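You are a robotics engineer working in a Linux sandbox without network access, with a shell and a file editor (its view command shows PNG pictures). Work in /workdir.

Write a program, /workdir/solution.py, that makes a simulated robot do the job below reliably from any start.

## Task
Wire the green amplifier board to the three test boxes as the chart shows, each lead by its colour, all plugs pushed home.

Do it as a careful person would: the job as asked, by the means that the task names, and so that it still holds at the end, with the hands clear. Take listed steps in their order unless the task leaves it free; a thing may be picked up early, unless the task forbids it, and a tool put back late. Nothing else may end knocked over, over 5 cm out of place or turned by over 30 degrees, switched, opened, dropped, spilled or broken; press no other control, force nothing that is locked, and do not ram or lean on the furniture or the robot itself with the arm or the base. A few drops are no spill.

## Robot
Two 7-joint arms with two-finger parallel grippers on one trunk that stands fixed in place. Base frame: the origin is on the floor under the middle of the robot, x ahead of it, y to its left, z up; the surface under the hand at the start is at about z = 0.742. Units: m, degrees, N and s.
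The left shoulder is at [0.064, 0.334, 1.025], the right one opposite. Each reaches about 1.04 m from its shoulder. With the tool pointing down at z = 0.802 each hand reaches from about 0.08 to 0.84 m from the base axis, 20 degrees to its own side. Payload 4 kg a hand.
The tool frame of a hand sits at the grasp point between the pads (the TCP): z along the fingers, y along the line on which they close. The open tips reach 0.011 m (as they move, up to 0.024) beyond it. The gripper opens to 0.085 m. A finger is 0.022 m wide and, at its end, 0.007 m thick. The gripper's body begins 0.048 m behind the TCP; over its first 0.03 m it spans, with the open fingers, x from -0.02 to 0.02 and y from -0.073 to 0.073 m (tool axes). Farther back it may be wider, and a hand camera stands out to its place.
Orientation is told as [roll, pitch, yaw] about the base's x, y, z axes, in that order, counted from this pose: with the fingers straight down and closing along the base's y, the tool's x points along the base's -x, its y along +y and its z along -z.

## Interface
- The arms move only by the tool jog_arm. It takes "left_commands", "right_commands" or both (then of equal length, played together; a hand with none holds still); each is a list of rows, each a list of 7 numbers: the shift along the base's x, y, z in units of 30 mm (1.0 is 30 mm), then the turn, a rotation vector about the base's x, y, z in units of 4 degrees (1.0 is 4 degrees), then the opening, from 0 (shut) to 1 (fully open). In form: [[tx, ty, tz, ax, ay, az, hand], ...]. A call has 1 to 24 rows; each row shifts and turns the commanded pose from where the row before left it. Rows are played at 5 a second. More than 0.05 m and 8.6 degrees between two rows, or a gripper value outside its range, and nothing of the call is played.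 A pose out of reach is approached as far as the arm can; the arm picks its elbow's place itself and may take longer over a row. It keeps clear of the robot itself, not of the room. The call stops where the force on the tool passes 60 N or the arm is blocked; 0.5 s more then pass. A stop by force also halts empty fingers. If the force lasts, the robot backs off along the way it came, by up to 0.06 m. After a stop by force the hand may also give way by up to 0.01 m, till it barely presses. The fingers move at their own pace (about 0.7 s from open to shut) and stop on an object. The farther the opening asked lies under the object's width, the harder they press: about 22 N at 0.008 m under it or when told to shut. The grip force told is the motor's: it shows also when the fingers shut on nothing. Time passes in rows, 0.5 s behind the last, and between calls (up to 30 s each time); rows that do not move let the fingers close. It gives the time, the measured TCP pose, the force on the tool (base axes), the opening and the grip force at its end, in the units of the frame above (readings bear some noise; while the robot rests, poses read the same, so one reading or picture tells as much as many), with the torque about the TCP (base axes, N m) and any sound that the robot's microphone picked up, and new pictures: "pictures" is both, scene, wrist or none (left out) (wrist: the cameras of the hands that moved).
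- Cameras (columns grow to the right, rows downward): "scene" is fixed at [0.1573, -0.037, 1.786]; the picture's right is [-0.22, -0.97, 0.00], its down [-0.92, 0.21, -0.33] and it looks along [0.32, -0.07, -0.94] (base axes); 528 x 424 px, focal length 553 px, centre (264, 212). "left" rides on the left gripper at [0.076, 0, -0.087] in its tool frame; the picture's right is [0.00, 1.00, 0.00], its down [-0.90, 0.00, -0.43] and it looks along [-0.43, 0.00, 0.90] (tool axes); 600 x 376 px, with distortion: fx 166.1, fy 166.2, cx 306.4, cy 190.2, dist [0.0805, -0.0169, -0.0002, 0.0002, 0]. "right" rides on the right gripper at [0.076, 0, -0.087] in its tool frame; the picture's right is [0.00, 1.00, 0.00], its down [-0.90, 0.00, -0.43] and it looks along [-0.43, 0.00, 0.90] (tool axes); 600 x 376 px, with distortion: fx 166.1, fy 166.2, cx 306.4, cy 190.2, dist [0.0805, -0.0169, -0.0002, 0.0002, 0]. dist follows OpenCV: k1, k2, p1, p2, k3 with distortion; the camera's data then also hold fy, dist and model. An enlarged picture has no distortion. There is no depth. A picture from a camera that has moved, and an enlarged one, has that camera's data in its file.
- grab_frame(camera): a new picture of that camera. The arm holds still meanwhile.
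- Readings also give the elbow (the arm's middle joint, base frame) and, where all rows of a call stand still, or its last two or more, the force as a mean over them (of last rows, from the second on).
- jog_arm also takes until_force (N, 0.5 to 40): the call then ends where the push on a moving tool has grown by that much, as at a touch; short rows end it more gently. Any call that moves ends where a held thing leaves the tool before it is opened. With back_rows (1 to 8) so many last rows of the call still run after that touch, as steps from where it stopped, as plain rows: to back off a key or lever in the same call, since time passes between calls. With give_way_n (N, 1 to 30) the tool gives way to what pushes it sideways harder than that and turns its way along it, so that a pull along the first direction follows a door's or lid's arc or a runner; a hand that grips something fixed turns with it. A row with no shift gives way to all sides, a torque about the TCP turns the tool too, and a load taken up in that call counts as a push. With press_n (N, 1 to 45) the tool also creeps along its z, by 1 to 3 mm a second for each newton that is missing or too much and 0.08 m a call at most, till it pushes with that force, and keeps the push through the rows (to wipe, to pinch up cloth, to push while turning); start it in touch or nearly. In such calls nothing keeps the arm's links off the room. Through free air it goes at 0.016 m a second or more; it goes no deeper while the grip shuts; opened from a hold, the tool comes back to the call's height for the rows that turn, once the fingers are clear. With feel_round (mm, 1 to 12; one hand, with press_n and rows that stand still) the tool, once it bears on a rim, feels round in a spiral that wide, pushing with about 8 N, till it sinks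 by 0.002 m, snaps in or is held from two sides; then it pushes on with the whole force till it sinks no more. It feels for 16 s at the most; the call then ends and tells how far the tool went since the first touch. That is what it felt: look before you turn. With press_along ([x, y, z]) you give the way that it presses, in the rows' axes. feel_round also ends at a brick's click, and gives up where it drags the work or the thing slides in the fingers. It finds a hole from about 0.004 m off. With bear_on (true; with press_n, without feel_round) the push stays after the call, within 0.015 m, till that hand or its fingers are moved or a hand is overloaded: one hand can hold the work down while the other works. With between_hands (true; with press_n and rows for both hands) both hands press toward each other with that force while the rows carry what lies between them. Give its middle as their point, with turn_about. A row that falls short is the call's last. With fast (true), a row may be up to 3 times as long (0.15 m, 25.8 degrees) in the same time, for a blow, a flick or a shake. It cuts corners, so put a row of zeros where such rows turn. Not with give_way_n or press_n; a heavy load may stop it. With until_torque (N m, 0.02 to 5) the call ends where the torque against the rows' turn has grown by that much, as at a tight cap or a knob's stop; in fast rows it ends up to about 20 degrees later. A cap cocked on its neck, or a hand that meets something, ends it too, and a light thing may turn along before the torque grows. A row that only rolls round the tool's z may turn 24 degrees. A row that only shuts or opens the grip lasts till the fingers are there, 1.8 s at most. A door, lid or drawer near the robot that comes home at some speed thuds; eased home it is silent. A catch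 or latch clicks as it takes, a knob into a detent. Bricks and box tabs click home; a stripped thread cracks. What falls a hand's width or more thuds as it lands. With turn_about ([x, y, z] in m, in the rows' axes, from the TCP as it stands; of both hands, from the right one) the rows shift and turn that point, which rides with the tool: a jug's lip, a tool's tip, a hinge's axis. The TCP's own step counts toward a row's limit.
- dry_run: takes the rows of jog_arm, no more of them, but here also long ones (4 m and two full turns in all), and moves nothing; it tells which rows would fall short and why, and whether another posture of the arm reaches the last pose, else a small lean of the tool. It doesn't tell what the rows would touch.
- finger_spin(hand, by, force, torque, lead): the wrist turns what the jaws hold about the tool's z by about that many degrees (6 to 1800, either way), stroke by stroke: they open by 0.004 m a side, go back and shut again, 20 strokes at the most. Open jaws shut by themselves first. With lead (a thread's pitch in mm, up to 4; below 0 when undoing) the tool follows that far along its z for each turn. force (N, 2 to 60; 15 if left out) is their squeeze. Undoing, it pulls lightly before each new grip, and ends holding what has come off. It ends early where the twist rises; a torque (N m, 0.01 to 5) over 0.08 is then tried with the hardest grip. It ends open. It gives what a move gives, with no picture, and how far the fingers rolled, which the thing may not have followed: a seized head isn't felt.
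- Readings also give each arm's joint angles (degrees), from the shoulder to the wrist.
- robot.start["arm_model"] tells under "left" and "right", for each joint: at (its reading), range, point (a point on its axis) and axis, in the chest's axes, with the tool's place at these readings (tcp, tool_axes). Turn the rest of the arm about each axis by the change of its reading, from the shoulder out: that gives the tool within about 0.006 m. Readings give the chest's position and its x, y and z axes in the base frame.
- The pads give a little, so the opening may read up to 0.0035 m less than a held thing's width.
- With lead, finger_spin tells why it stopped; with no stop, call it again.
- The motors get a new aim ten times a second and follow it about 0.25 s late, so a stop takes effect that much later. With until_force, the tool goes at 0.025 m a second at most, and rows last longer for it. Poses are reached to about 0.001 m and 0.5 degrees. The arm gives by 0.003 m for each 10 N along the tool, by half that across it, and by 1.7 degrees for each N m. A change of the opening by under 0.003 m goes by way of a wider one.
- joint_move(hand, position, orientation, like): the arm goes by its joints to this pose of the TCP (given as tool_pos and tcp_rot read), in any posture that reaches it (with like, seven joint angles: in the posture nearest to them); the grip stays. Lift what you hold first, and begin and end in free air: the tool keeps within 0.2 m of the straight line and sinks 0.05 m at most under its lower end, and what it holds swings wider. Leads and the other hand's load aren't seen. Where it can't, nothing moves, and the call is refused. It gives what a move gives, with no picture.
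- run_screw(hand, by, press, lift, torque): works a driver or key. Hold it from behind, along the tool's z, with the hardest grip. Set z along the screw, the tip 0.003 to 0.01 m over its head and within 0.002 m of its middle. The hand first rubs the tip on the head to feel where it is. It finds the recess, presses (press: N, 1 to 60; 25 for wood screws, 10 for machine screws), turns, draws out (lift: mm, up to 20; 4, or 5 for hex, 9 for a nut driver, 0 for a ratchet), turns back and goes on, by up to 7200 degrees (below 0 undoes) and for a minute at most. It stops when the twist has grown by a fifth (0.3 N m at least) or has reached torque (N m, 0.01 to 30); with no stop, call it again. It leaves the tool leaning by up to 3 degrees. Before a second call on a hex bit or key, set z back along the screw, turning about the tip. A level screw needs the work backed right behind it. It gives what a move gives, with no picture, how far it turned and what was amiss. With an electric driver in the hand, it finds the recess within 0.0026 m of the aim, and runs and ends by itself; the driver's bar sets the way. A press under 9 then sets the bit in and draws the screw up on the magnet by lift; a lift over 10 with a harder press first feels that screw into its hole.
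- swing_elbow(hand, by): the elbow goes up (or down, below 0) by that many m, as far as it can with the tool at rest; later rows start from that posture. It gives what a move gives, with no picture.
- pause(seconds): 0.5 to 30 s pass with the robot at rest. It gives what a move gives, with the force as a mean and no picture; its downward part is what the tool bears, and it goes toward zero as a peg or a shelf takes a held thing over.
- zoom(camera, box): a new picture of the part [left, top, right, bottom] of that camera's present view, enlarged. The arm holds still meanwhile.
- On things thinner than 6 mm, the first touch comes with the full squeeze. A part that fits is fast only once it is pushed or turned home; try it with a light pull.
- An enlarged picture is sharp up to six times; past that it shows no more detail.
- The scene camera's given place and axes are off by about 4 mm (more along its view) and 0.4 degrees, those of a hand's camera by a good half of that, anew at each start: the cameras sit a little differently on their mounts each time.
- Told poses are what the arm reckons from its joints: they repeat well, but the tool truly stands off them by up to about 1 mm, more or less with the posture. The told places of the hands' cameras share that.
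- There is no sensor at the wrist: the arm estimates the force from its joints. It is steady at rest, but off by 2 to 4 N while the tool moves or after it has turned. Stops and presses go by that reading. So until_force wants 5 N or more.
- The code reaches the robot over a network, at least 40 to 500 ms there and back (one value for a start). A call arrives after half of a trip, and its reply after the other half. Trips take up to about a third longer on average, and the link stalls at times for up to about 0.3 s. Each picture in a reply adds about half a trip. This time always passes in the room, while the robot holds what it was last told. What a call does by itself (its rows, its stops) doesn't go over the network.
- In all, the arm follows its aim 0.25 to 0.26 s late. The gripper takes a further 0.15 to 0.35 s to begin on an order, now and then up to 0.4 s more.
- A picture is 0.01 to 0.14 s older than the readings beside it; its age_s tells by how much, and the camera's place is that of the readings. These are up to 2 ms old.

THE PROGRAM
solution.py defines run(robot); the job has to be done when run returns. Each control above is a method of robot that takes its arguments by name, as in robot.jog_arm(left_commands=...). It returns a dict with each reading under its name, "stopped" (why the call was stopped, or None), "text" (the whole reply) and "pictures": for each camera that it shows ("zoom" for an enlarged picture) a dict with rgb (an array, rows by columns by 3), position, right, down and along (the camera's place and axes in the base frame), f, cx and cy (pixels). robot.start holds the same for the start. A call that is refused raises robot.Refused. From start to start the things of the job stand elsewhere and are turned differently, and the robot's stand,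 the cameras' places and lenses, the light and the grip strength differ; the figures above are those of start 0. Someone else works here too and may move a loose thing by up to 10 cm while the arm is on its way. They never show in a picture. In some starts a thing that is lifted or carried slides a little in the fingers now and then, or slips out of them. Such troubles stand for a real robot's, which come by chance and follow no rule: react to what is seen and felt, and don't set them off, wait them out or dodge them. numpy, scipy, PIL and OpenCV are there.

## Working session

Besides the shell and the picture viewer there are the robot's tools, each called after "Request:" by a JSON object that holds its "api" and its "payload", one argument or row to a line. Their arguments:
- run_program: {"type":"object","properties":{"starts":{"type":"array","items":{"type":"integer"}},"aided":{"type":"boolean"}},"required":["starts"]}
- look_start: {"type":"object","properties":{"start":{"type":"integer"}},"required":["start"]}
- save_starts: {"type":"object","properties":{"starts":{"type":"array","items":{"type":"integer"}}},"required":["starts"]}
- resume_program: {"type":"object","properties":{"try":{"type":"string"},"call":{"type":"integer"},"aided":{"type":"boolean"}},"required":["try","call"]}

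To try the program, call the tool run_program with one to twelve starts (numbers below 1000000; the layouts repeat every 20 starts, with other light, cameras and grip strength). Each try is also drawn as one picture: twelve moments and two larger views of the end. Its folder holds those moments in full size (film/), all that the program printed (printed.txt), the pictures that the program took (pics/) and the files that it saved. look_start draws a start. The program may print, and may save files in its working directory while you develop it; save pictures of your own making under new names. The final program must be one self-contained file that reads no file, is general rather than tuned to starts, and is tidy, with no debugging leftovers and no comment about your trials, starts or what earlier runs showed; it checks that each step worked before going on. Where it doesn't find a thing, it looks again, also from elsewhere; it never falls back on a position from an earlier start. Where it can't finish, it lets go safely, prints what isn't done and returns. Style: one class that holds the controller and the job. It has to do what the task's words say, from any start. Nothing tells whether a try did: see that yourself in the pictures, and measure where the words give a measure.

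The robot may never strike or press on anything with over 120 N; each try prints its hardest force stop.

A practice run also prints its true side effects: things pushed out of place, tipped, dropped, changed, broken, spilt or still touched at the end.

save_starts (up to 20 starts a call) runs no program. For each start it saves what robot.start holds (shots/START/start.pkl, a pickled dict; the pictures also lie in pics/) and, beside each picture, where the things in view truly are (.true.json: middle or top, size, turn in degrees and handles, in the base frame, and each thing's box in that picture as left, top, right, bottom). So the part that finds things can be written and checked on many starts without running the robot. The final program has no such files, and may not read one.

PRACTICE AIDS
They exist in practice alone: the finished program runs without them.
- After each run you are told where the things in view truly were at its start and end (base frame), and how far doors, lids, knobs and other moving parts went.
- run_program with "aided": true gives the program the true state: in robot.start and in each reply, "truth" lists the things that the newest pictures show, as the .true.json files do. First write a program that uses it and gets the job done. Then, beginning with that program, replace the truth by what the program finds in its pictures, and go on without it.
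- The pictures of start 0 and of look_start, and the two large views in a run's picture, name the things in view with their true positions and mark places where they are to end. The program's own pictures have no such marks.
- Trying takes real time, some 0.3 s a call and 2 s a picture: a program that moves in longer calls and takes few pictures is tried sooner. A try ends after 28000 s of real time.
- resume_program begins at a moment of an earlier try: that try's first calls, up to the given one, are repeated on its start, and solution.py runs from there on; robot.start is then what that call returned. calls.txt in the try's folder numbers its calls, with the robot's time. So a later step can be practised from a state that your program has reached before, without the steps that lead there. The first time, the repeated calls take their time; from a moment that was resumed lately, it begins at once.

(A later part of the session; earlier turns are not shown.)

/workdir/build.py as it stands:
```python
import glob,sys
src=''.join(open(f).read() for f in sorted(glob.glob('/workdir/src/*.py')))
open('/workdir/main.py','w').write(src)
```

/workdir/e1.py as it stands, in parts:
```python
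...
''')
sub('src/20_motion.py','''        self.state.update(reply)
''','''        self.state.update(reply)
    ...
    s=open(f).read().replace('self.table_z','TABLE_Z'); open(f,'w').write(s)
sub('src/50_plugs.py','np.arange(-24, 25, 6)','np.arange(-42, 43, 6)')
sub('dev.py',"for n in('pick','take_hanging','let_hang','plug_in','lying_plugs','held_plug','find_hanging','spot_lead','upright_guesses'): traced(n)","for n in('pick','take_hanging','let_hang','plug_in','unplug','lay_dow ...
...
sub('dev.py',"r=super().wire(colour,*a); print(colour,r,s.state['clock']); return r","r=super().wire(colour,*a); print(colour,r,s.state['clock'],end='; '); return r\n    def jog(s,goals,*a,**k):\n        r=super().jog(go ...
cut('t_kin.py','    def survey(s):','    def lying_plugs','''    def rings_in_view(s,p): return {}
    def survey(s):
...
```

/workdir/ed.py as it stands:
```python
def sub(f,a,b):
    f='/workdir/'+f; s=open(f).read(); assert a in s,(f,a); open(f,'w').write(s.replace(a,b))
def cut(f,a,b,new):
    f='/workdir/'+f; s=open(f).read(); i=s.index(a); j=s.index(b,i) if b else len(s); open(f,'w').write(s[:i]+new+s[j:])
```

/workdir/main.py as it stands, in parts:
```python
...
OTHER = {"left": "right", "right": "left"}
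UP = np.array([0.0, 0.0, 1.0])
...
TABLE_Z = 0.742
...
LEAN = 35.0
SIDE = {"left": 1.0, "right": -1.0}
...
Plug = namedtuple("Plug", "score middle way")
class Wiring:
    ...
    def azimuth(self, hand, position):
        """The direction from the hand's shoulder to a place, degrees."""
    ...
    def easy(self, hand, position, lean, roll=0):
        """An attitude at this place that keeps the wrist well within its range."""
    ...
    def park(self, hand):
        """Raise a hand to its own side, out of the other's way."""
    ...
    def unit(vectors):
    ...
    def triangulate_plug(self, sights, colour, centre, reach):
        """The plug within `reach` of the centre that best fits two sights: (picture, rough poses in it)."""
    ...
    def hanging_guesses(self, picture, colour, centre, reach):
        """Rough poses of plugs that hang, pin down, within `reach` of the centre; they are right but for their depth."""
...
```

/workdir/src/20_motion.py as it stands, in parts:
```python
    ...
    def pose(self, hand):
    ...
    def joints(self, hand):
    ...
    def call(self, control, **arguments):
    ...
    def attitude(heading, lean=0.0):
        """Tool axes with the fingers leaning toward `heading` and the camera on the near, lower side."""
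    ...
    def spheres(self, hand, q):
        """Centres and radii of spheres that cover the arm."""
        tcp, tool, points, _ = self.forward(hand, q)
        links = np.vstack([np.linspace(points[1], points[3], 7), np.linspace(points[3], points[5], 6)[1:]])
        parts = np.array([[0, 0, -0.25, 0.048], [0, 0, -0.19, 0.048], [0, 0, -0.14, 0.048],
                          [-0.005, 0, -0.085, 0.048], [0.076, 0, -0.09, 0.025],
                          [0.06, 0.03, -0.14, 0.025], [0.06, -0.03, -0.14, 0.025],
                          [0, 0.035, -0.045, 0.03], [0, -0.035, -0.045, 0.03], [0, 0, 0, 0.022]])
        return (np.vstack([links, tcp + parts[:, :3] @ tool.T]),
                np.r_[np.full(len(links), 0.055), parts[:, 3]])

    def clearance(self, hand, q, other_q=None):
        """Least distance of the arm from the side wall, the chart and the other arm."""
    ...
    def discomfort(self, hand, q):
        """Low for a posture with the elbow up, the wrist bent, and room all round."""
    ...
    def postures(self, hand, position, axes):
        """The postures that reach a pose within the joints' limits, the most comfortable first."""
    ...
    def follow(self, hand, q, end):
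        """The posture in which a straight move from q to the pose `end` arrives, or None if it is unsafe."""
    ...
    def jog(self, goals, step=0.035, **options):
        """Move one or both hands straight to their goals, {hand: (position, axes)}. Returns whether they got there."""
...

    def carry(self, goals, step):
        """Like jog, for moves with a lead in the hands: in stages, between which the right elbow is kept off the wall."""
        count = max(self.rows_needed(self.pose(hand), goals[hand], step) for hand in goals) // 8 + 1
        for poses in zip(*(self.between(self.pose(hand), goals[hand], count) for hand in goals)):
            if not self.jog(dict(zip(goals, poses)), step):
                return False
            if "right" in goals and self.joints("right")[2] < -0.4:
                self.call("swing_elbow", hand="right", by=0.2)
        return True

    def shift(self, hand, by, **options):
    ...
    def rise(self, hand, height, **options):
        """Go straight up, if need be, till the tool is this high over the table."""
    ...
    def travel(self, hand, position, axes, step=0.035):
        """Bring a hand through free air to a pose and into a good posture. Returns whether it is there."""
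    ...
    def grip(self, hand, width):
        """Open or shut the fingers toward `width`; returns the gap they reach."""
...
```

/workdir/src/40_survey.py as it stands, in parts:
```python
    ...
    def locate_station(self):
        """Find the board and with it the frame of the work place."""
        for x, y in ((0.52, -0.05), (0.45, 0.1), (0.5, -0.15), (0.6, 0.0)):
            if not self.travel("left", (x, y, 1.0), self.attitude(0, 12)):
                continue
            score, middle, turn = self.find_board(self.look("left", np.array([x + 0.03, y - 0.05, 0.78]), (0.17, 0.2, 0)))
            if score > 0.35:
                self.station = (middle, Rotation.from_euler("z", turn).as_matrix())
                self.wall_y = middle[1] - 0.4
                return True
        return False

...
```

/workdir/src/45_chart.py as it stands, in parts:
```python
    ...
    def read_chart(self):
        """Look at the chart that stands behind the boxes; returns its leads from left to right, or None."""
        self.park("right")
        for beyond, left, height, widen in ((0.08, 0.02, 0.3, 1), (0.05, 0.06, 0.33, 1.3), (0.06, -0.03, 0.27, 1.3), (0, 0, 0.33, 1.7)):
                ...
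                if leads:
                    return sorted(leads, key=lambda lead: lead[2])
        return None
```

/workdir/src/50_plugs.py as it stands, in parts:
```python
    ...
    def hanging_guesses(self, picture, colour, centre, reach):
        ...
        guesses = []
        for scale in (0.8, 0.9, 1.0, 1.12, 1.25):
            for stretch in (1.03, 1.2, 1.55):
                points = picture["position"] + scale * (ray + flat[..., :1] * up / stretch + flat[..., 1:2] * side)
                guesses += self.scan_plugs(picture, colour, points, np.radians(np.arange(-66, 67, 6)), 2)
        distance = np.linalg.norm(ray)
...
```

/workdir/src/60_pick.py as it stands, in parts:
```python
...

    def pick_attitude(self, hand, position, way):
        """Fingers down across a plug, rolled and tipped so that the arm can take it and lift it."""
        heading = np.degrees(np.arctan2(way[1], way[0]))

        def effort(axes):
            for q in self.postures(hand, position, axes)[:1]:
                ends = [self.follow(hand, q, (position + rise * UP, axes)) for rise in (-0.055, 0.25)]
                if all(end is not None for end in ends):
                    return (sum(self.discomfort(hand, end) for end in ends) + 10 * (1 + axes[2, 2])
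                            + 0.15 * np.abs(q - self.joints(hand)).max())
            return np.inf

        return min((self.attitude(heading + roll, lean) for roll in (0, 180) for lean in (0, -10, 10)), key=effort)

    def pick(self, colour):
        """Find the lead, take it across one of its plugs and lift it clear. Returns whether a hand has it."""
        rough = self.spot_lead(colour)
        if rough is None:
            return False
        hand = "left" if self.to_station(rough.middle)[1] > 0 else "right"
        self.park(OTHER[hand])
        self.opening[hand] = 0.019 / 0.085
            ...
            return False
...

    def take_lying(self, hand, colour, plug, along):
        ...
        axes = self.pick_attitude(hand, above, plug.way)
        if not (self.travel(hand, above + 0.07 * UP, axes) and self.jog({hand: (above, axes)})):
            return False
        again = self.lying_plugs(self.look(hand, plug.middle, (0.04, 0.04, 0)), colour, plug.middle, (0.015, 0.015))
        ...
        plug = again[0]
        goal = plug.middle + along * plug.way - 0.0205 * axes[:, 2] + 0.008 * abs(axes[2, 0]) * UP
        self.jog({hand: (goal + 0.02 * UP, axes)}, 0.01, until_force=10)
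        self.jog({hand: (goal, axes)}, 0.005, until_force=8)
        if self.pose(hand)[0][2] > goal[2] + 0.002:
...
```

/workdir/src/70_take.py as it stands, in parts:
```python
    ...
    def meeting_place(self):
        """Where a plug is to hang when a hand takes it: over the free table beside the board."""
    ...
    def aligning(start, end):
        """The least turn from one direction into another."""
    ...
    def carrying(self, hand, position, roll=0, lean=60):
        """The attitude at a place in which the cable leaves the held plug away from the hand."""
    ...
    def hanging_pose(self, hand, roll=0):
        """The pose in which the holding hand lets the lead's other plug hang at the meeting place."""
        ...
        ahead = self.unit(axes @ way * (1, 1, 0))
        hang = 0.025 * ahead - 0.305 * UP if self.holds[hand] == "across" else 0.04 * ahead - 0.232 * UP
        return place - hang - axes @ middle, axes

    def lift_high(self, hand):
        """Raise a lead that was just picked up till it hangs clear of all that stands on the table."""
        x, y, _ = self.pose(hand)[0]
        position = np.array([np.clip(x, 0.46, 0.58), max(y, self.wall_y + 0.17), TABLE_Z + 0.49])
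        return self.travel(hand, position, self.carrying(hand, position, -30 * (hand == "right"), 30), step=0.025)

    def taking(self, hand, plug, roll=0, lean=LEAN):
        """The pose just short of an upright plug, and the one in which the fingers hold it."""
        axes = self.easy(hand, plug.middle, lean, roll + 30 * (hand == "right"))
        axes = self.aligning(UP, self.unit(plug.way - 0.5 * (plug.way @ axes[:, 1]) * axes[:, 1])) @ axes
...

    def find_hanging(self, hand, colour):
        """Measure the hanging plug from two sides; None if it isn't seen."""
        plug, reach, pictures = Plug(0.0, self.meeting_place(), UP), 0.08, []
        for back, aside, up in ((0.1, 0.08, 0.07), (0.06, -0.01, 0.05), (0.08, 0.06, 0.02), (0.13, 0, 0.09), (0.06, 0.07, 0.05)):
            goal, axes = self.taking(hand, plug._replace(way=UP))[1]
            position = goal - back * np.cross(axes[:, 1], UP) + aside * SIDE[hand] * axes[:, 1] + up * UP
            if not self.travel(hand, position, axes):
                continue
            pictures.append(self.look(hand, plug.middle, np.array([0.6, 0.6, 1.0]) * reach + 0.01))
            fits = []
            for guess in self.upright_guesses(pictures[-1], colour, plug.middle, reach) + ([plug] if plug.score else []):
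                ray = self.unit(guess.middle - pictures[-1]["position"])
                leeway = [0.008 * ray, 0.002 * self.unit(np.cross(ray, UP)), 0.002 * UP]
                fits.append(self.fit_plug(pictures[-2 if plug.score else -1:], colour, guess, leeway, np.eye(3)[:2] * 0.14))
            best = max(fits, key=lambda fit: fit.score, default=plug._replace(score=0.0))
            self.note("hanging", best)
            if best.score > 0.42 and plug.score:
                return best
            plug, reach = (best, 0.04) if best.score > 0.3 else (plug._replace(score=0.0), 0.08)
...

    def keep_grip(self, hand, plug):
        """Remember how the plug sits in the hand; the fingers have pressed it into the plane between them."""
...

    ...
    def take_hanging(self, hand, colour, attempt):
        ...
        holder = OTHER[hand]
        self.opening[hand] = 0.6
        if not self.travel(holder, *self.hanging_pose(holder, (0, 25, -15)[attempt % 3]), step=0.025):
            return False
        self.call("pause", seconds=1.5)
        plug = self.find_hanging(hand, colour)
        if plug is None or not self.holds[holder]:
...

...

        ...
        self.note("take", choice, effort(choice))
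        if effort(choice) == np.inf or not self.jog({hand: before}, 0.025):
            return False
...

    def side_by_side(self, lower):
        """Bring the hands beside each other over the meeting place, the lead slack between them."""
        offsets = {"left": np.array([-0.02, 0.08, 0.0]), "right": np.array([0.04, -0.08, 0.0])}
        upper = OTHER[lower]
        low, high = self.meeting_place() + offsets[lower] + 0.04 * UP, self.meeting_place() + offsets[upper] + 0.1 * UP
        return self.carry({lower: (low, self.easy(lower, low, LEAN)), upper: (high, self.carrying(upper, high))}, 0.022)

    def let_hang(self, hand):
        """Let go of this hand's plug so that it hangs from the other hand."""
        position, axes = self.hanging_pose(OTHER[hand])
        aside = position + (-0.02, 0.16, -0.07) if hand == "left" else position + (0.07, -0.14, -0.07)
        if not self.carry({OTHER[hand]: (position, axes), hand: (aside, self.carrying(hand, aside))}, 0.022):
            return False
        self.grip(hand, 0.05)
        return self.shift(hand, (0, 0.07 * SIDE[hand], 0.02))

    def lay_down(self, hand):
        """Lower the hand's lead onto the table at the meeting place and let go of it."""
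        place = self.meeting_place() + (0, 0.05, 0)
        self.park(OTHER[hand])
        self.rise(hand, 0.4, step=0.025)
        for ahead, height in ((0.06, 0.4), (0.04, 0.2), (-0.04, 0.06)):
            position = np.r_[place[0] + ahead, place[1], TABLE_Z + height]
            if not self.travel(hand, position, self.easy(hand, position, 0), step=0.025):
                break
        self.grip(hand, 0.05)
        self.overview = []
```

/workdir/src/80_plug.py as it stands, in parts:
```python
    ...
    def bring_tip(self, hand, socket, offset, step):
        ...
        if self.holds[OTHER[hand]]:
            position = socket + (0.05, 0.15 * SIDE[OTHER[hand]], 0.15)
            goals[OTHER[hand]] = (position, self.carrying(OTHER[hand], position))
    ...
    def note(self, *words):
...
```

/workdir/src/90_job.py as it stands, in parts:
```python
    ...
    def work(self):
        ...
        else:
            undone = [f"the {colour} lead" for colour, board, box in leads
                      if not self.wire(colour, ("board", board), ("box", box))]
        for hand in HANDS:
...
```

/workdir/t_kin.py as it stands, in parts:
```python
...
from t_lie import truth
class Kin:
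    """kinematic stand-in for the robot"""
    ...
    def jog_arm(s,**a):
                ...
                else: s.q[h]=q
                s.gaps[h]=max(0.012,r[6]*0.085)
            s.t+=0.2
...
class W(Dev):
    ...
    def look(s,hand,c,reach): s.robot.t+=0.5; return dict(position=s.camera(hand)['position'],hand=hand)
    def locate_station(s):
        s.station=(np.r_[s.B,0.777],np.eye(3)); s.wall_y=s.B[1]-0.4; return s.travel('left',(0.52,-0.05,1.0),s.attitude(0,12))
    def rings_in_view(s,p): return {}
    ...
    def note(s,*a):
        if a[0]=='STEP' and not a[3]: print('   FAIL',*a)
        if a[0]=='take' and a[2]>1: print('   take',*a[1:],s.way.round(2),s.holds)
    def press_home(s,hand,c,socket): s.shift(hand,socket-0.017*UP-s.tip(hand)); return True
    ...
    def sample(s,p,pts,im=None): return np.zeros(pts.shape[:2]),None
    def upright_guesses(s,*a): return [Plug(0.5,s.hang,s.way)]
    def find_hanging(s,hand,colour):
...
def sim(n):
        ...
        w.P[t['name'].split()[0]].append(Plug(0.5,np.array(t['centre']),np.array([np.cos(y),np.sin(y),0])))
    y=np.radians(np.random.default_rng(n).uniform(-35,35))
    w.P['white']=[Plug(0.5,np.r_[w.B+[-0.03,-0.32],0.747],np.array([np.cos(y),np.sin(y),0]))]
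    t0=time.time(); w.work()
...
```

View /workdir/v/m.png

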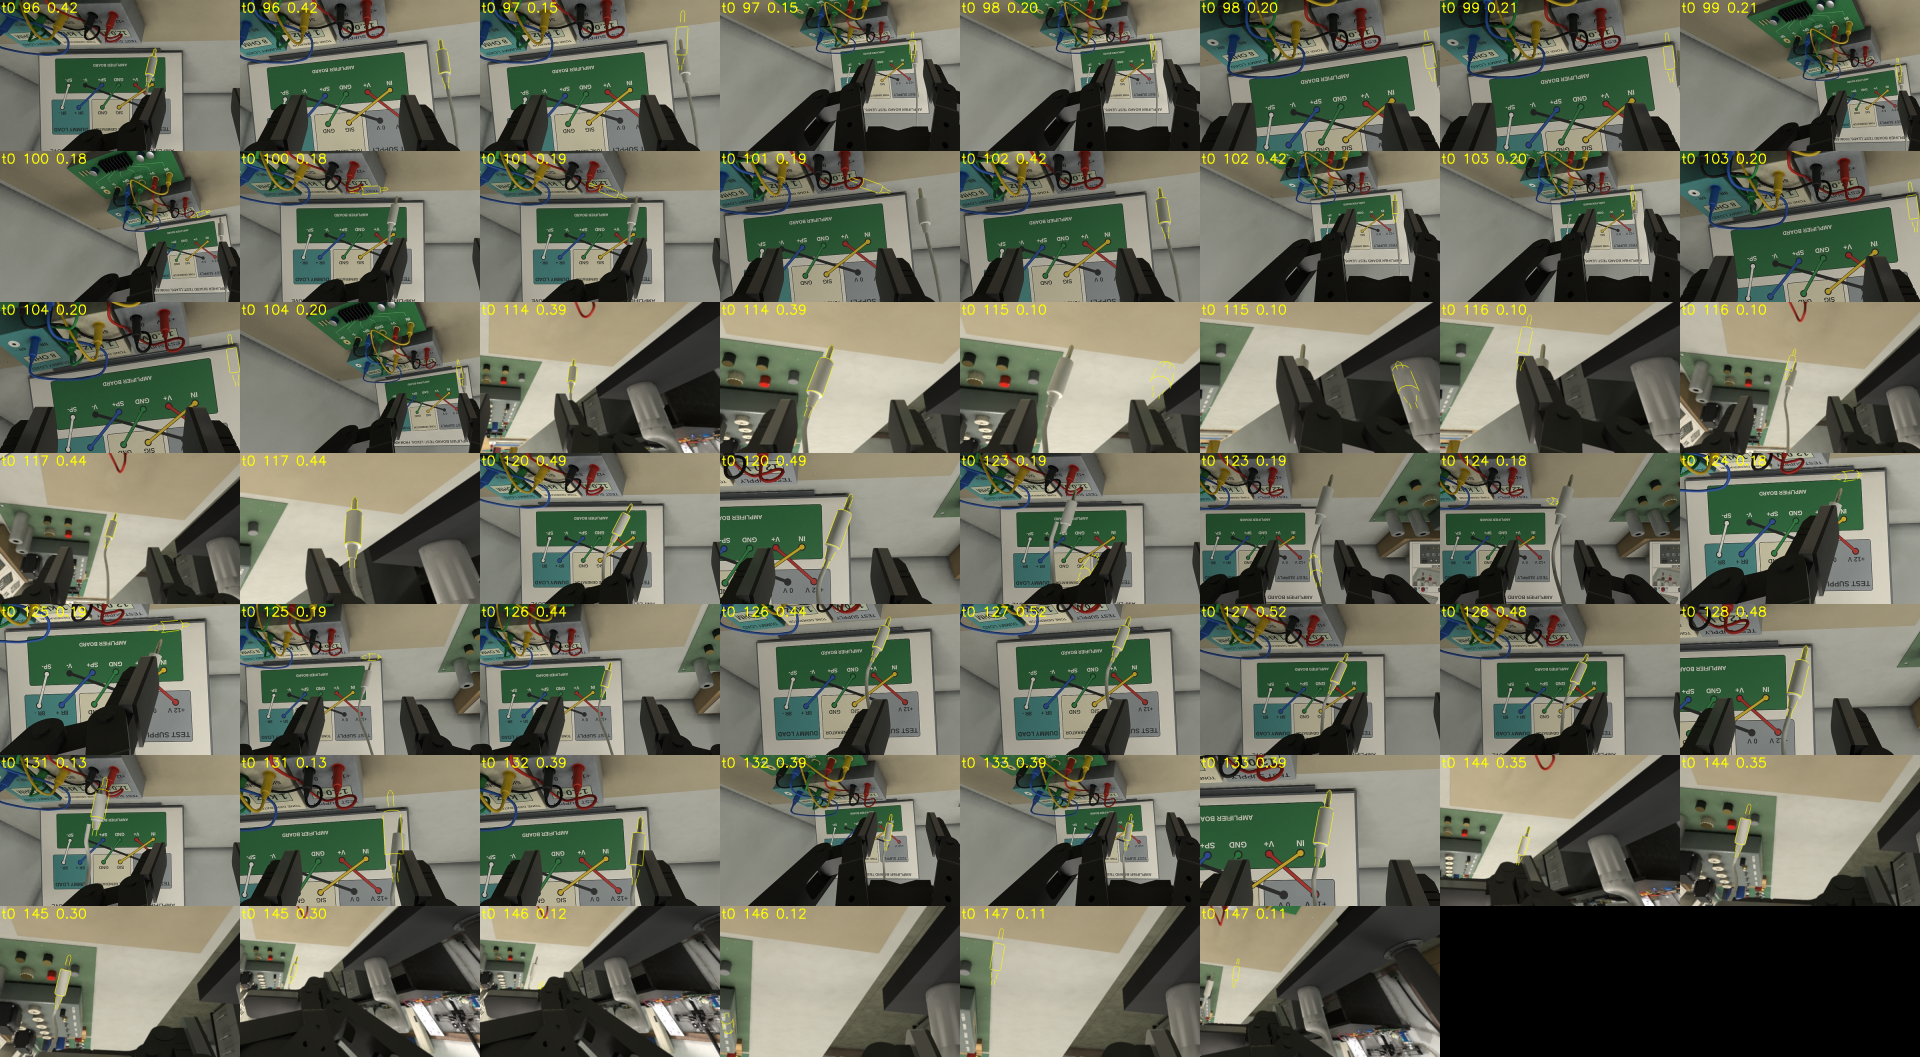

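```bash
cd /workdir; export OMP_NUM_THREADS=1; python3 - <<'EOF'
from ed import *
f='src/50_plugs.py'
sub(f,'(0.8, 0.9, 1.0, 1.12, 1.25)','(0.86, 1.0, 1.16)')
sub(f,'np.arange(-66, 67, 6)), 2)','np.arange(-72, 73, 8)), 2)')
EOF
python3 build.py; (python3 t_st.py 'runs/017_start14' > /tmp/a.txt &  python3 t_st.py 'runs/017_start[29]' > /tmp/b.txt; wait); cat /tmp/a.txt /tmp/b.txt | sed 's/_start//; s/start//; s/cpu.*//' | sed -E 's/ +/ /g' | paste - - | column -t -s $'\t'
```

```text
bash: column: command not found
```

```bash
cd /workdir; head -2 /tmp/a.txt; cat /tmp/a.txt /tmp/b.txt | sed 's/_start//; s/start//; s/cpu.*//' | sed -E 's/ +/ /g' | paste - - 
```

```text
start14 17 red l 0.64 [ 0  8 -1] 1 err [0 1 1] tilt 2 cpu 1.3 1.3
start14 20 red r 0.48 [ -5 -24  29] 81 err [-1  0  1] tilt 82 cpu 1.2 1.3
14 17 red l 0.64 [ 0 8 -1] 1 err [0 1 1] tilt 2 	14 20 red r 0.48 [ -5 -24 29] 81 err [-1 0 1] tilt 82 
14 21 red r 0.07 [-20 17 6] 104 err [-16 40 -21] tilt 82 	14 22 red r 0.05 [-33 49 -9] 101 err [-28 73 -36] tilt 82 
14 23 red r 0.51 [ -4 -26 30] 81 err [ 0 -2 2] tilt 82 	14 24 red r 0.15 [-59 33 -1] 95 err [-60 57 -25] tilt 79 
14 25 red r 0.50 [ 1 -24 26] 80 err [0 0 0] tilt 79 	14 26 red r 0.07 [ 6 -3 12] 89 err [ -9 14 -12] tilt 80 
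14 27 red r 0.10 [ 2 5 12] 59 err [-13 26 -13] tilt 79 	14 28 red r 0.00 [ 19 -44 38] 56 err [ 4 -21 12] tilt 79 
14 38 red r 0.13 [-1 26 44] 67 err [-1 1 0] tilt 67 	14 39 red r 0.08 [-1 23 45] 66 err [ 0 -1 1] tilt 67 
14 40 red r 0.10 [-1 25 44] 69 err [0 0 1] tilt 67 	14 41 red r 0.48 [ 0 24 45] 67 err [0 0 2] tilt 67 
14 42 red r 0.10 [-4 28 42] 68 err [-3 3 -1] tilt 67 	14 43 red r 0.10 [-5 13 45] 63 err [ 0 -4 3] tilt 66 
14 44 red r 0.14 [-6 21 43] 66 err [-1 -1 1] tilt 66 	14 45 red r 0.14 [-6 21 43] 66 err [ 0 -1 1] tilt 66 
14 46 red r 0.46 [-6 21 43] 66 err [-1 0 0] tilt 66 	14 56 red r 0.14 [-2 16 37] 64 err [-1 0 1] tilt 66 
14 57 red r 0.14 [-2 16 37] 64 err [-1 0 1] tilt 66 	14 58 red r 0.11 [ 1 4 42] 50 err [ 2 -8 5] tilt 66 
14 59 red r 0.45 [-1 15 39] 65 err [ 0 -1 2] tilt 66 	14 69 bla r 0.59 [ 6 -1 2] 3 err [0 1 0] tilt 3 
14 72 bla l 0.58 [-9 -1 -2] 18 err [-1 0 2] tilt 18 	14 83 yel l 0.54 [0 3 3] 3 err [-3 -1 3] tilt 2 
14 86 yel r 0.00 [0 0 0] 0 err [ 31 87 -145] tilt 54 	14 87 yel r 0.00 [0 0 0] 0 err [ 29 88 -145] tilt 55 
14 88 yel r 0.00 [0 0 0] 0 err [ 29 88 -145] tilt 55 	14 89 yel r 0.00 [0 0 0] 0 err [ 29 88 -145] tilt 55 
14 90 yel r 0.00 [0 0 0] 0 err [ -11 92 -145] tilt 55 	14 91 yel r 0.00 [0 0 0] 0 err [ 19 87 -143] tilt 42 
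14 92 yel r 0.00 [0 0 0] 0 err [ -9 92 -145] tilt 54 	14 93 yel r 0.00 [0 0 0] 0 err [ -11 92 -145] tilt 55 
14 94 yel r 0.00 [0 0 0] 0 err [ -12 79 -145] tilt 55 	14 104 yel r 0.47 [15 32 19] 17 err [-1 2 0] tilt 17 
14 107 yel l 0.54 [-15 10 8] 31 err [1 1 0] tilt 32 	14 124 gre r 0.53 [ 5 12 5] 2 err [-1 1 0] tilt 2 
14 127 gre l 0.47 [-4 5 8] 18 err [-2 0 1] tilt 18 	14 138 blu r 0.52 [16 3 6] 4 err [0 0 1] tilt 4 
14 141 blu l 0.57 [-5 8 1] 23 err [-1 0 1] tilt 23 	14 152 whi l 0.09 [69 45 49] 32 
14 153 whi l 0.33 [2 9 4] 3 	14 154 whi l 0.19 [21 10 21] 33 
14 155 whi l 0.15 [21 4 21] 33 	14 156 whi l 0.16 [45 34 22] 28 
14 157 whi l 0.15 [34 35 26] 88 	14 158 whi l 0.32 [-1 7 6] 3 
14 159 whi l 0.16 [ 4 11 31] 32 	14 160 whi l 0.21 [10 -8 35] 92 
14 170 whi r 0.47 [ 1 -5 8] 12 	14 173 whi l 0.35 [-10 6 -6] 13 
14 174 whi l 0.12 [-13 16 21] 73 	14 175 whi l 0.11 [-13 16 21] 76 
14 176 whi l 0.15 [-18 0 28] 29 	14 186 whi r 0.32 [ 5 -2 18] 40 
14 189 whi l 0.14 [38 36 -2] 46 	14 190 whi l 0.13 [59 -1 5] 32 
14 191 whi l 0.36 [23 -5 -7] 14 	14 192 whi l 0.31 [15 -6 -2] 14 
2 23 red l 0.62 [ 4 12 -2] 5 err [1 2 0] tilt 6 	2 26 red r 0.00 [ 55 -56 33] 67 err [ 77 25 -125] tilt 95 
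2 27 red r -0.00 [ 55 -56 33] 69 err [ 77 25 -125] tilt 95 	2 28 red r 0.00 [0 0 0] 0 err [ 21 79 -160] tilt 94 
2 29 red r 0.00 [0 0 0] 0 err [ 20 79 -159] tilt 93 	2 30 red r 0.00 [0 0 0] 0 err [ -14 82 -157] tilt 91 
2 31 red r 0.00 [ 55 -56 33] 68 err [ 45 24 -119] tilt 85 	2 32 red r -0.00 [ 55 -56 33] 68 err [ 41 27 -120] tilt 88 
2 33 red r 0.00 [0 0 0] 0 err [ -15 82 -155] tilt 88 	2 34 red r 0.00 [0 0 0] 0 err [ -15 82 -155] tilt 88 
2 44 red r 0.74 [27 37 22] 8 err [-1 1 -1] tilt 8 	2 47 red l 0.23 [-6 8 24] 46 err [-1 0 1] tilt 46 
2 48 red l 0.01 [-34 -2 41] 16 err [-33 -10 17] tilt 46 	2 49 red l 0.00 [-38 0 46] 30 err [-37 -9 22] tilt 46 
2 50 red l 0.23 [-5 8 24] 47 err [-1 1 1] tilt 46 	2 228 bla r 0.74 [ 8 -3 4] 3 err [-1 0 0] tilt 3 
2 231 bla l 0.59 [-6 0 -2] 18 err [1 1 0] tilt 18 	2 242 yel l 0.51 [-23 -1 18] 25 err [0 1 0] tilt 26 
2 245 yel r 0.54 [-12 -36 3] 29 err [-1 -1 0] tilt 29 	2 256 gre r 0.71 [3 7 5] 2 err [-1 1 -1] tilt 2 
2 259 gre l 0.58 [ 1 6 10] 25 err [ 2 1 -1] tilt 25 	2 270 blu r 0.63 [ 8 -9 15] 22 err [0 0 0] tilt 22 
2 273 blu l 0.06 [-42 -14 40] 34 err [-78 -13 29] tilt 34 	2 274 blu l 0.05 [12 -5 21] 37 err [ 2 -2 12] tilt 28 
2 275 blu l 0.50 [11 -3 9] 28 err [1 0 0] tilt 28 	9 22 red l 0.66 [0 1 2] 2 err [-3 0 4] tilt 2 
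9 25 red r 0.00 [0 0 0] 0 err [ 33 82 -157] tilt 85 	9 26 red r 0.00 [0 0 0] 0 err [ 33 82 -157] tilt 85 
9 27 red r 0.00 [0 0 0] 0 err [ 33 82 -157] tilt 84 	9 28 red r 0.00 [0 0 0] 0 err [ 33 82 -156] tilt 84 
9 29 red r 0.00 [0 0 0] 0 err [ -5 88 -155] tilt 82 	9 30 red r 0.00 [0 0 0] 0 err [ -2 85 -154] tilt 78 
9 31 red r 0.00 [0 0 0] 0 err [ -5 87 -155] tilt 80 	9 32 red r 0.00 [0 0 0] 0 err [ -5 87 -155] tilt 81 
9 33 red r 0.00 [0 0 0] 0 err [ -5 88 -155] tilt 81 	9 43 red r 0.33 [ 7 14 27] 68 err [ 0 -3 4] tilt 69 
9 44 red r 0.18 [ 7 14 27] 68 err [ 0 -2 4] tilt 69 	9 45 red r 0.17 [ 6 15 27] 68 err [ 0 -2 4] tilt 69 
9 46 red r 0.67 [ 7 15 27] 68 err [ 0 -2 4] tilt 69 	9 47 red r 0.41 [ 6 14 25] 74 err [-1 -3 2] tilt 69 
9 48 red r 0.33 [ 7 13 27] 68 err [ 0 -3 4] tilt 69 	9 49 red r 0.03 [ 7 15 26] 20 err [2 2 1] tilt 70 
9 50 red r 0.64 [ 4 14 27] 69 err [ 1 -2 3] tilt 70 	9 51 red r 0.63 [ 4 14 27] 69 err [ 1 -2 4] tilt 70 
9 61 red r 0.49 [ 6 16 28] 68 err [-1 -1 2] tilt 68 	9 64 red l 0.07 [ -8 -20 -16] 9 err [-57 -20 15] tilt 7 
9 65 red l 0.08 [-11 -22 -18] 44 err [-61 7 15] tilt 11 	9 66 red l 0.07 [ -8 -16 -14] 56 err [-31 -6 21] tilt 7 
9 67 red l 0.66 [ 21 -10 -31] 8 err [ 0 -1 3] tilt 7 	9 75 red r 0.61 [ 3 -12 19] 67 err [ 0 -1 3] tilt 68 
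9 76 red r 0.00 [ 2 -5 13] 13 err [-1 8 -5] tilt 68 	9 77 red r 0.01 [ 3 -11 18] 6 err [-1 2 0] tilt 68 
9 78 red r 0.69 [ 3 -12 19] 68 err [ 0 -1 3] tilt 68 	9 88 bla r 0.68 [ 6 -6 10] 4 err [ 1 -3 5] tilt 5 
9 91 bla l 0.66 [-5 8 -4] 15 err [-1 0 2] tilt 16 	9 103 yel l 0.61 [1 7 4] 5 err [-3 -1 3] tilt 5 
```

```bash
cd /workdir; export OMP_NUM_THREADS=1; ls runs | tr '\n' ' '; ls runs/010_start2 | head -30 | tr '\n' ' '; cat t_lie.py | head -40; awk '/>> pick .white/,0' runs/017_start2/log.txt | cut -c1-200 | head -24
```

```text
002_start1 003_start0 004_start1 005_start4 006_start1 007_start1 008_start1 009_start0 009_start2 009_start3 009_start5 009_start7 009_start8 010_start12 010_start13 010_start14 010_start17 010_start18 010_start19 010_start21 010_start9 011_start1 011_start13 011_start2 011_start5 012_start1 012_start13 012_start2 012_start5 013_start13 014_start13 015_start13 016_start13 017_start0 017_start14 017_start2 017_start9 018_start0 019_start0 from t_top import *
import json
def draw(w,p,pl,im=None,c=(0,255,255),gripped=False):
    if im is None: im=np.ascontiguousarray(p['rgb'][...,::-1])
    side=w.unit(np.cross(pl.way,p['position']-pl.middle)); F=np.stack([pl.way,side,np.cross(side,pl.way)])
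    for a,b in w.project(p,pl.middle+w.outline(gripped)@F): cv2.line(im,tuple((a*16).astype(int)),tuple((b*16).astype(int)),c,1,cv2.LINE_AA,4)
    return im
def truth(n):
    T={}
    for f in glob.glob(f'shots/{n%20}/pics/*.true.json'):
        for t in json.load(open(f))['things']:
            if t['name'].endswith('plug'): T[tuple(t['centre'])]=t
    return list(T.values())
if __name__=='__main__':
  for d in DIRS[int(sys.argv[1])::int(sys.argv[2])]:
    w,n,P=load(d); T=truth(n); t0=time.time(); out=[]
    for col in COLOURS:
        good=[];bad=[]
        for p,(b,l) in zip(P,[(-.11,.3),(-.11,0),(.13,.3),(.13,0),(-.11,-.26),(.13,-.26)]):
            for pl in w.lying_plugs(p,col,w.from_station(b,l,0.7475),(0.13,0.17)):
                e=min([np.linalg.norm((pl.middle-0.0035*pl.way-t['centre'])[:2]) for t in T if t['name']==col+' plug']+[9])
                if col=='white': (good if pl.score>0.4 else bad).append(f'{pl.score:.2f}')
                elif e<0.008: good.append(f'{pl.score:.2f}'+('' if pl.way[0]>0 else 'REV')+(f'e{e*1000:.0f}' if e>0.005 else ''))
                else: bad.append(f'{pl.score:.2f}')
        out.append(f"{col[:3]} {' '.join(good)} /{max(bad+['0'])}")
    print(n,f'{time.time()-t0:.0f}s',' | '.join(out),flush=True)
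>> pick [white] [737]
<< lying_plugs [] cpu 2.6
<< lying_plugs [] cpu 2.5
<< lying_plugs [] cpu 2.4
<< lying_plugs [] cpu 2.7
<< lying_plugs [Plug(0.61,[ 0.4699 -0.4211  0.748 ],[ 0.999 -0.043  0.   ]) Plug(0.53,[ 0.4684 -0.4574  0.748 ],[ 1.    -0.029  0.   ])] cpu 2.6
<< lying_plugs [Plug(0.62,[ 0.4699 -0.4212  0.748 ],[ 0.999 -0.041  0.   ]) Plug(0.52,[ 0.4684 -0.4575  0.748 ],[ 1.   -0.03  0.  ])] cpu 3.5
<< spot_lead Plug(0.62,[ 0.4699 -0.4212  0.748 ],[ 0.999 -0.041  0.   ]) cpu 16.2
  [738] t1726.6 jog_arm r [0.4699, -0.3402, 0.9081] [-0.1, 0.0, 32.2] F [-3.0, -0.7, -0.8] gap 0.0189 q [10, 23, 15, 106, -7, 52, -139] 
  [739] pic p283_whi_pick right
<< lying_plugs [Plug(0.64,[ 0.4693 -0.4211  0.748 ],[ 0.999 -0.037  0.   ]) Plug(0.56,[ 0.4678 -0.4574  0.748 ],[ 1.    -0.031  0.   ])] cpu 1.8
<< pick False cpu 20.2
NOTE [739] STEP white pick False {'left': None, 'right': None}
  [740] t1732.2 jog_arm r [0.4693, -0.3403, 0.9321] [-0.2, -0.1, 32.2] F [-3.1, -0.2, -2.0] gap 0.0189 q [10, 21, 16, 104, -7, 56, -140] 
  [741] t1734.5 jog_arm r [0.4402, -0.3096, 1.171] [0.2, -15.0, 36.6] F [-1.6, -1.1, -0.7] gap 0.0189 q [10, 0, 15, 85, -10, 84, -138] 
>> pick [white] [741]
<< lying_plugs [] cpu 2.8
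<< lying_plugs [] cpu 2.8
<< lying_plugs [] cpu 2.5
<< lying_plugs [] cpu 2.5
<< lying_plugs [Plug(0.61,[ 0.4699 -0.4211  0.748 ],[ 0.999 -0.044  0.   ]) Plug(0.53,[ 0.4684 -0.4574  0.748 ],[ 1.    -0.029  0.   ])] cpu 2.8
<< lying_plugs [Plug(0.62,[ 0.4699 -0.4212  0.748 ],[ 0.999 -0.041  0.   ]) Plug(0.52,[ 0.4684 -0.4575  0.748 ],[ 1.    -0.029  0.   ])] cpu 2.4
<< spot_lead Plug(0.62,[ 0.4699 -0.4212  0.748 ],[ 0.999 -0.041  0.   ]) cpu 15.7
  [742] t1752.8 jog_arm r [0.4703, -0.3407, 0.9073] [0.2, 0.0, 32.6] F [-2.6, 1.1, -0.5] gap 0.0189 q [10, 23, 16, 106, -8, 52, -138] ls: cannot access 'runs/010_start2': No such file or directory
```

```bash
cd /workdir; export OMP_NUM_THREADS=1; cat > /tmp/e.py <<'EOF'
from ed import *
f='src/20_motion.py'
sub(f,'''                          [0, 0.035, -0.045, 0.03], [0, -0.035, -0.045, 0.03], [0, 0, 0, 0.022]])''',
'''                          [0, 0.05, -0.064, 0.018], [0, -0.05, -0.064, 0.018],
                          [0, 0.026, -0.02, 0.02], [0, -0.026, -0.02, 0.02], [0, 0, 0, 0.022]])''')
sub(f,'''    def carry(self, goals, step):''','''    def carry(self, goals, step, **options):''')
sub(f,'''self.jog(dict(zip(goals, poses)), step):''','''self.jog(dict(zip(goals, poses)), step, **options):''')
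sub('src/40_survey.py','middle[1] - 0.4\n','middle[1] - 0.403\n')
sub('src/45_chart.py','''returns its leads from left to right, or None."""''','''returns its leads, or None."""''')
sub('src/45_chart.py','''return sorted(leads, key=lambda lead: lead[2])''','''return leads''')
f='src/60_pick.py'
cut(f,'    def pick_attitude(','    def pick(','''    def pick_attitude(self, hand, position, way):
        """Fingers down across a plug, turned and tipped so that the arm can take it and lift it; None if it can't."""
        heading = np.degrees(np.arctan2(way[1], way[0]))

        def effort(axes):
            for q in self.postures(hand, position, axes)[:1]:
                ends = [self.follow(hand, q, (position + rise * UP, axes)) for rise in (-0.055, 0.25)]
                if all(end is not None and self.clearance(hand, end) > 0.004 for end in ends):
                    return (sum(self.discomfort(hand, end) for end in ends) + 10 * (1 + axes[2, 2])
                            + 0.15 * np.abs(q - self.joints(hand)).max())
            return np.inf

        for tip in (0, 7, 11, 15, 19):
            off_wall = Rotation.from_rotvec(-tip * np.sign(way[0]) * self.unit(way * (1, 1, 0)), degrees=True).as_matrix()
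            choices = [off_wall @ self.attitude(heading + roll, lean) for roll in (0, 180) for lean in (0, -10, 10)]
            efforts = [effort(axes) for axes in choices]
            if min(efforts) < np.inf:
                return choices[np.argmin(efforts)]
        return None

''')
sub(f,'''        if not (self.travel(hand, above + 0.07 * UP, axes) and self.jog({hand: (above, axes)})):
''','''        if axes is None or not (self.travel(hand, above - 0.07 * axes[:, 2], axes) and self.jog({hand: (above, axes)})):
''')
sub(f,'''        goal = plug.middle + along * plug.way - 0.0205 * axes[:, 2] + 0.008 * abs(axes[2, 0]) * UP
        self.jog({hand: (goal + 0.02 * UP, axes)}, 0.01, until_force=10)
''','''        goal = plug.middle + along * plug.way - (0.0205 + np.abs(axes[2, :2]) @ (0.008, 0.008)) * axes[:, 2]
        self.jog({hand: (goal - 0.02 * axes[:, 2], axes)}, 0.01, until_force=10)
''')
f='src/70_take.py'
sub(f,'0.025 * ahead - 0.305 * UP','0.025 * ahead - 0.32 * UP')
cut(f,'    def lift_high(','    def taking(','''    def lift_high(self, hand):
        """Raise a lead that was just picked up till it hangs clear of all that stands on the table."""
        (x, y, _), axes = self.pose(hand)
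        position = np.array([np.clip(x, 0.46, 0.58), max(y, self.wall_y + 0.19), TABLE_Z + 0.49])
        leaning = self.attitude(self.azimuth(hand, position), 25)[:, 2]
        return (self.travel(hand, position, self.aligning(axes[:, 2], leaning) @ axes, step=0.025)
                or self.travel(hand, position, self.easy(hand, position, 25), step=0.025))

''')
cut(f,'    def find_hanging(','    def keep_grip(','''    def find_hanging(self, hand, colour):
        """Measure the hanging plug from two sides, with the fingers out of the way; None if it isn't seen."""
        place, sights = self.meeting_place(), []
        goal, axes = self.taking(hand, Plug(0.0, place, UP))[1]
        self.grip(hand, 0.005)
        for back, aside, up in ((0.07, 0.07, 0.07), (0.07, -0.05, 0.07), (0.07, 0.09, 0.04), (0.07, -0.07, 0.04),
                                (0.08, 0.05, 0.11), (0.08, -0.04, 0.11), (0.07, 0.07, 0.07)):
            if self.travel(hand, goal - back * np.cross(axes[:, 1], UP) + aside * SIDE[hand] * axes[:, 1] + up * UP, axes):
                picture = self.look(hand, place, (0.035, 0.035, 0.06))
                sights.append((picture, self.hanging_guesses(picture, colour, place, 0.05)))
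                if len(sights) > 1:
                    plug = self.triangulate_plug(sights[-2:], colour, place, 0.06)
                    self.note("hanging", plug, plug.middle - place)
                    if plug.score > 0.29:
                        return plug
        return None

''')
sub(f,'''        self.opening[hand] = 0.6
        if not self.travel(holder, *self.hanging_pose(holder, (0, 25, -15)[attempt % 3]), step=0.025):
            return False
        self.call("pause", seconds=1.5)
''','''        rolls = (0, -25, 25, 0, 25, -25, 0)[attempt % 5:]
        if not any(self.travel(holder, *self.hanging_pose(holder, roll), step=0.025) for roll in rolls):
            return False
''')
sub(f,'''        if effort(choice) == np.inf or not self.jog({hand: before}, 0.025):''','''        self.opening[hand] = 0.6
        if effort(choice) == np.inf or not self.jog({hand: before}, 0.025):''')
cut(f,'    def side_by_side(',None,'''    def side_by_side(self, lower):
        """Bring the hands together over the meeting place, each ahead of the other, so that the cable can't hook on them."""
        offsets = {"left": np.array([-0.03, 0.05, 0.0]), "right": np.array([0.1, -0.06, 0.0])}
        upper = OTHER[lower]
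        low, high = self.meeting_place() + offsets[lower] + 0.04 * UP, self.meeting_place() + offsets[upper] + 0.1 * UP
        return self.carry({lower: (low, self.easy(lower, low, LEAN)), upper: (high, self.carrying(upper, high))}, 0.022)

    def let_hang(self, hand):
        """Let go of this hand's plug so that it hangs from the other hand."""
        position, axes = self.hanging_pose(OTHER[hand])
        aside = position + ((-0.02, 0.16, -0.07) if hand == "left" else (0.14, -0.07, -0.07))
        if not self.carry({OTHER[hand]: (position, axes), hand: (aside, self.carrying(hand, aside))}, 0.022, until_force=15):
            self.side_by_side(hand)
        self.grip(hand, 0.05)
        return self.shift(hand, (0, 0.07 * SIDE[hand], 0.02))

    def lay_down(self, hand):
        """Lower the hand's lead onto the free table, drawing it out on the way, and let go of it there."""
        x, y, _ = self.meeting_place()
        self.park(OTHER[hand])
        self.rise(hand, 0.38, step=0.025)
        for ahead, height in ((0.08, 0.38), (0.05, 0.2), (-0.06, 0.09)):
            position = np.array([x + ahead, y + 0.05, TABLE_Z + height])
            self.travel(hand, position, self.easy(hand, position, 20), step=0.025)
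        self.shift(hand, (TABLE_Z + 0.055 - self.pose(hand)[0][2]) * UP, step=0.005, until_force=8)
        self.grip(hand, 0.05)
        self.overview = []

''')
f='src/80_plug.py'
sub(f,'socket + (0.05, 0.15 * SIDE[OTHER[hand]], 0.15)','socket + (0.09, 0.13 * SIDE[OTHER[hand]], 0.15)')
f='src/90_job.py'
sub(f,'''        else:
            undone = [f"the''','''        else:
            # From left to right; but a lead that spans the others' sockets would sag onto them, so it comes last.
            leads.sort(key=lambda lead: (abs(lead[1] - lead[2]) > 2, lead[2]))
            undone = [f"the''')
EOF
PYTHONPATH=. python3 /tmp/e.py; python3 build.py; python3 - <<'EOF'
from ed import *
f='t_kin.py'
sub(f,"def upright_guesses(s,*a): return [Plug(0.5,s.hang,s.way)]","def hanging_guesses(s,*a): return []\n    def triangulate_plug(s,*a): return Plug(0.5 if s.random.random()>FAIL*3 else 0,s.hang,s.way)")
sub(f,"class Kin:","FAIL=float(os.environ.get('FAIL',0))\nclass Kin:")
sub(f,"s.B[1]-0.4;","s.B[1]-0.403;")
sub(f,"s.gaps[h]=max(0.012,r[6]*0.085)","s.gaps[h]=max(0.012,r[6]*0.085) if r[6]>0 or s.w.holds[h] or s.w.random.random()>FAIL else 0")
sub(f,"    y=np.radians(np.random.default_rng(n).uniform(-35,35))\n    w.P['white']=[Plug(0.5,np.r_[w.B+[-0.03,-0.32],0.747]","    y=np.radians(np.random.default_rng(n).uniform(-35,35) if n!=2 else -2)\n    w.P['white']=[Plug(0.5,np.r_[w.B+([-0.03,-0.32] if n!=2 else [0.02,-0.351]),0.747]")
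sub(f,"        if a[0]=='take' and","        if a[0]=='tip': print('   tip',*a[1:])\n        if a[0]=='take' and")
sub('src/60_pick.py',"            if min(efforts) < np.inf:\n","            if min(efforts) < np.inf:\n                self.note(\"tip\", tip) if tip else None\n")
EOF
python3 build.py; (python3 t_kin.py 0 2 14 > /tmp/a.txt & python3 t_kin.py 9 3 12 > /tmp/b.txt; wait); cat /tmp/a.txt /tmp/b.txt
```

```text
All six leads are plugged in.
== 0 [ 0.45 -0.17] t 811 joint moves 211 last black {'left': None, 'right': None} cpu 10
   take (-20, 60.0) 2.0340680555665083 [0.45 0.34 0.82] {'left': None, 'right': 'upright'}
   take (-20, 60.0) 2.236782540353823 [0.48 0.19 0.86] {'left': None, 'right': 'upright'}
   tip 19
All six leads are plugged in.
== 2 [ 0.45 -0.07] t 833 joint moves 309 last black {'left': None, 'right': None} cpu 13
    side_by_side/take_hanging clear 0.01 black [47, 1, -3, 107, 65, 55, -92]
    bring_tip/aim clear 0.003 green [-19, 34, -44, 115, -54, 11, -80]
travel failed  left [ 0.713  -0.0721  0.957 ] survey
travel failed  left [ 0.6901 -0.0225  0.957 ] survey
travel failed  left [ 0.6441 -0.0629  0.937 ] survey
travel failed  left [ 0.6919 -0.0675  0.977 ] survey
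travel failed  right [ 0.6998 -0.0472  0.957 ] survey
   take (0, 60.0) 1.55464430120533 [-0.14  0.26  0.96] {'left': 'upright', 'right': None}
   take (0, 60.0) 1.5107881212815557 [0.45 0.   0.89] {'left': None, 'right': 'across'}
   take (-20, 60.0) 1.9477731717299356 [0.48 0.19 0.86] {'left': None, 'right': 'upright'}
   take (0, 60.0) 1.7824158268653552 [0.42 0.4  0.81] {'left': None, 'right': 'upright'}
   take (-20, 53.0) 1.5388567173700256 [-0.26  0.36  0.89] {'left': 'across', 'right': None}
All six leads are plugged in.
== 14 [ 0.648 -0.072] t 887 joint moves 111 last black {'left': None, 'right': None} cpu 14Traceback (most recent call last):
  File "/workdir/t_kin.py", line 99, in <module>
    for n in sys.argv[1:]: sim(int(n))
                           ~~~^^^^^^^^
  File "/workdir/t_kin.py", line 94, in sim
    t0=time.time(); w.work()
                    ~~~~~~^^
  File "/workdir/main.py", line 1185, in work
    if not self.wire(colour, ("board", board), ("box", box))]
           ~~~~~~~~~^^^^^^^^^^^^^^^^^^^^^^^^^^^^^^^^^^^^^^^^
  File "/workdir/main.py", line 1148, in wire
    step, worked = self.next_step(colour, board, box, plugged, failures)
                   ~~~~~~~~~~~~~~^^^^^^^^^^^^^^^^^^^^^^^^^^^^^^^^^^^^^^^
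  File "/workdir/main.py", line 1136, in next_step
    return "take", self.take_hanging(OTHER[holders[0]], colour, failures["take"])
                   ~~~~~~~~~~~~~~~~~^^^^^^^^^^^^^^^^^^^^^^^^^^^^^^^^^^^^^^^^^^^^^
  File "/workdir/main.py", line 944, in take_hanging
    return self.side_by_side(hand)
           ~~~~~~~~~~~~~~~~~^^^^^^
  File "/workdir/main.py", line 954, in side_by_side
    return self.carry({lower: (low, self.easy(lower, low, LEAN)), upper: (high, self.carrying(upper, high))}, 0.022)
           ~~~~~~~~~~^^^^^^^^^^^^^^^^^^^^^^^^^^^^^^^^^^^^^^^^^^^^^^^^^^^^^^^^^^^^^^^^^^^^^^^^^^^^^^^^^^^^^^^^^^^^^^^
  File "/workdir/main.py", line 234, in carry
    self.call("swing_elbow", hand="right", by=0.2)
    ~~~~~~~~~^^^^^^^^^^^^^^^^^^^^^^^^^^^^^^^^^^^^^
  File "/workdir/dev.py", line 14, in call
    try: r=super().call(control,**a)
           ~~~~~~~~~~~~^^^^^^^^^^^^^
  File "/workdir/main.py", line 67, in call
    reply = getattr(self.robot, control)(**arguments)
  File "/workdir/t_kin.py", line 44, in swing_elbow
    b=max(c,key=lambda x:s.m.forward(hand,x)[2][3][2])
ValueError: max() iterable argument is empty
```

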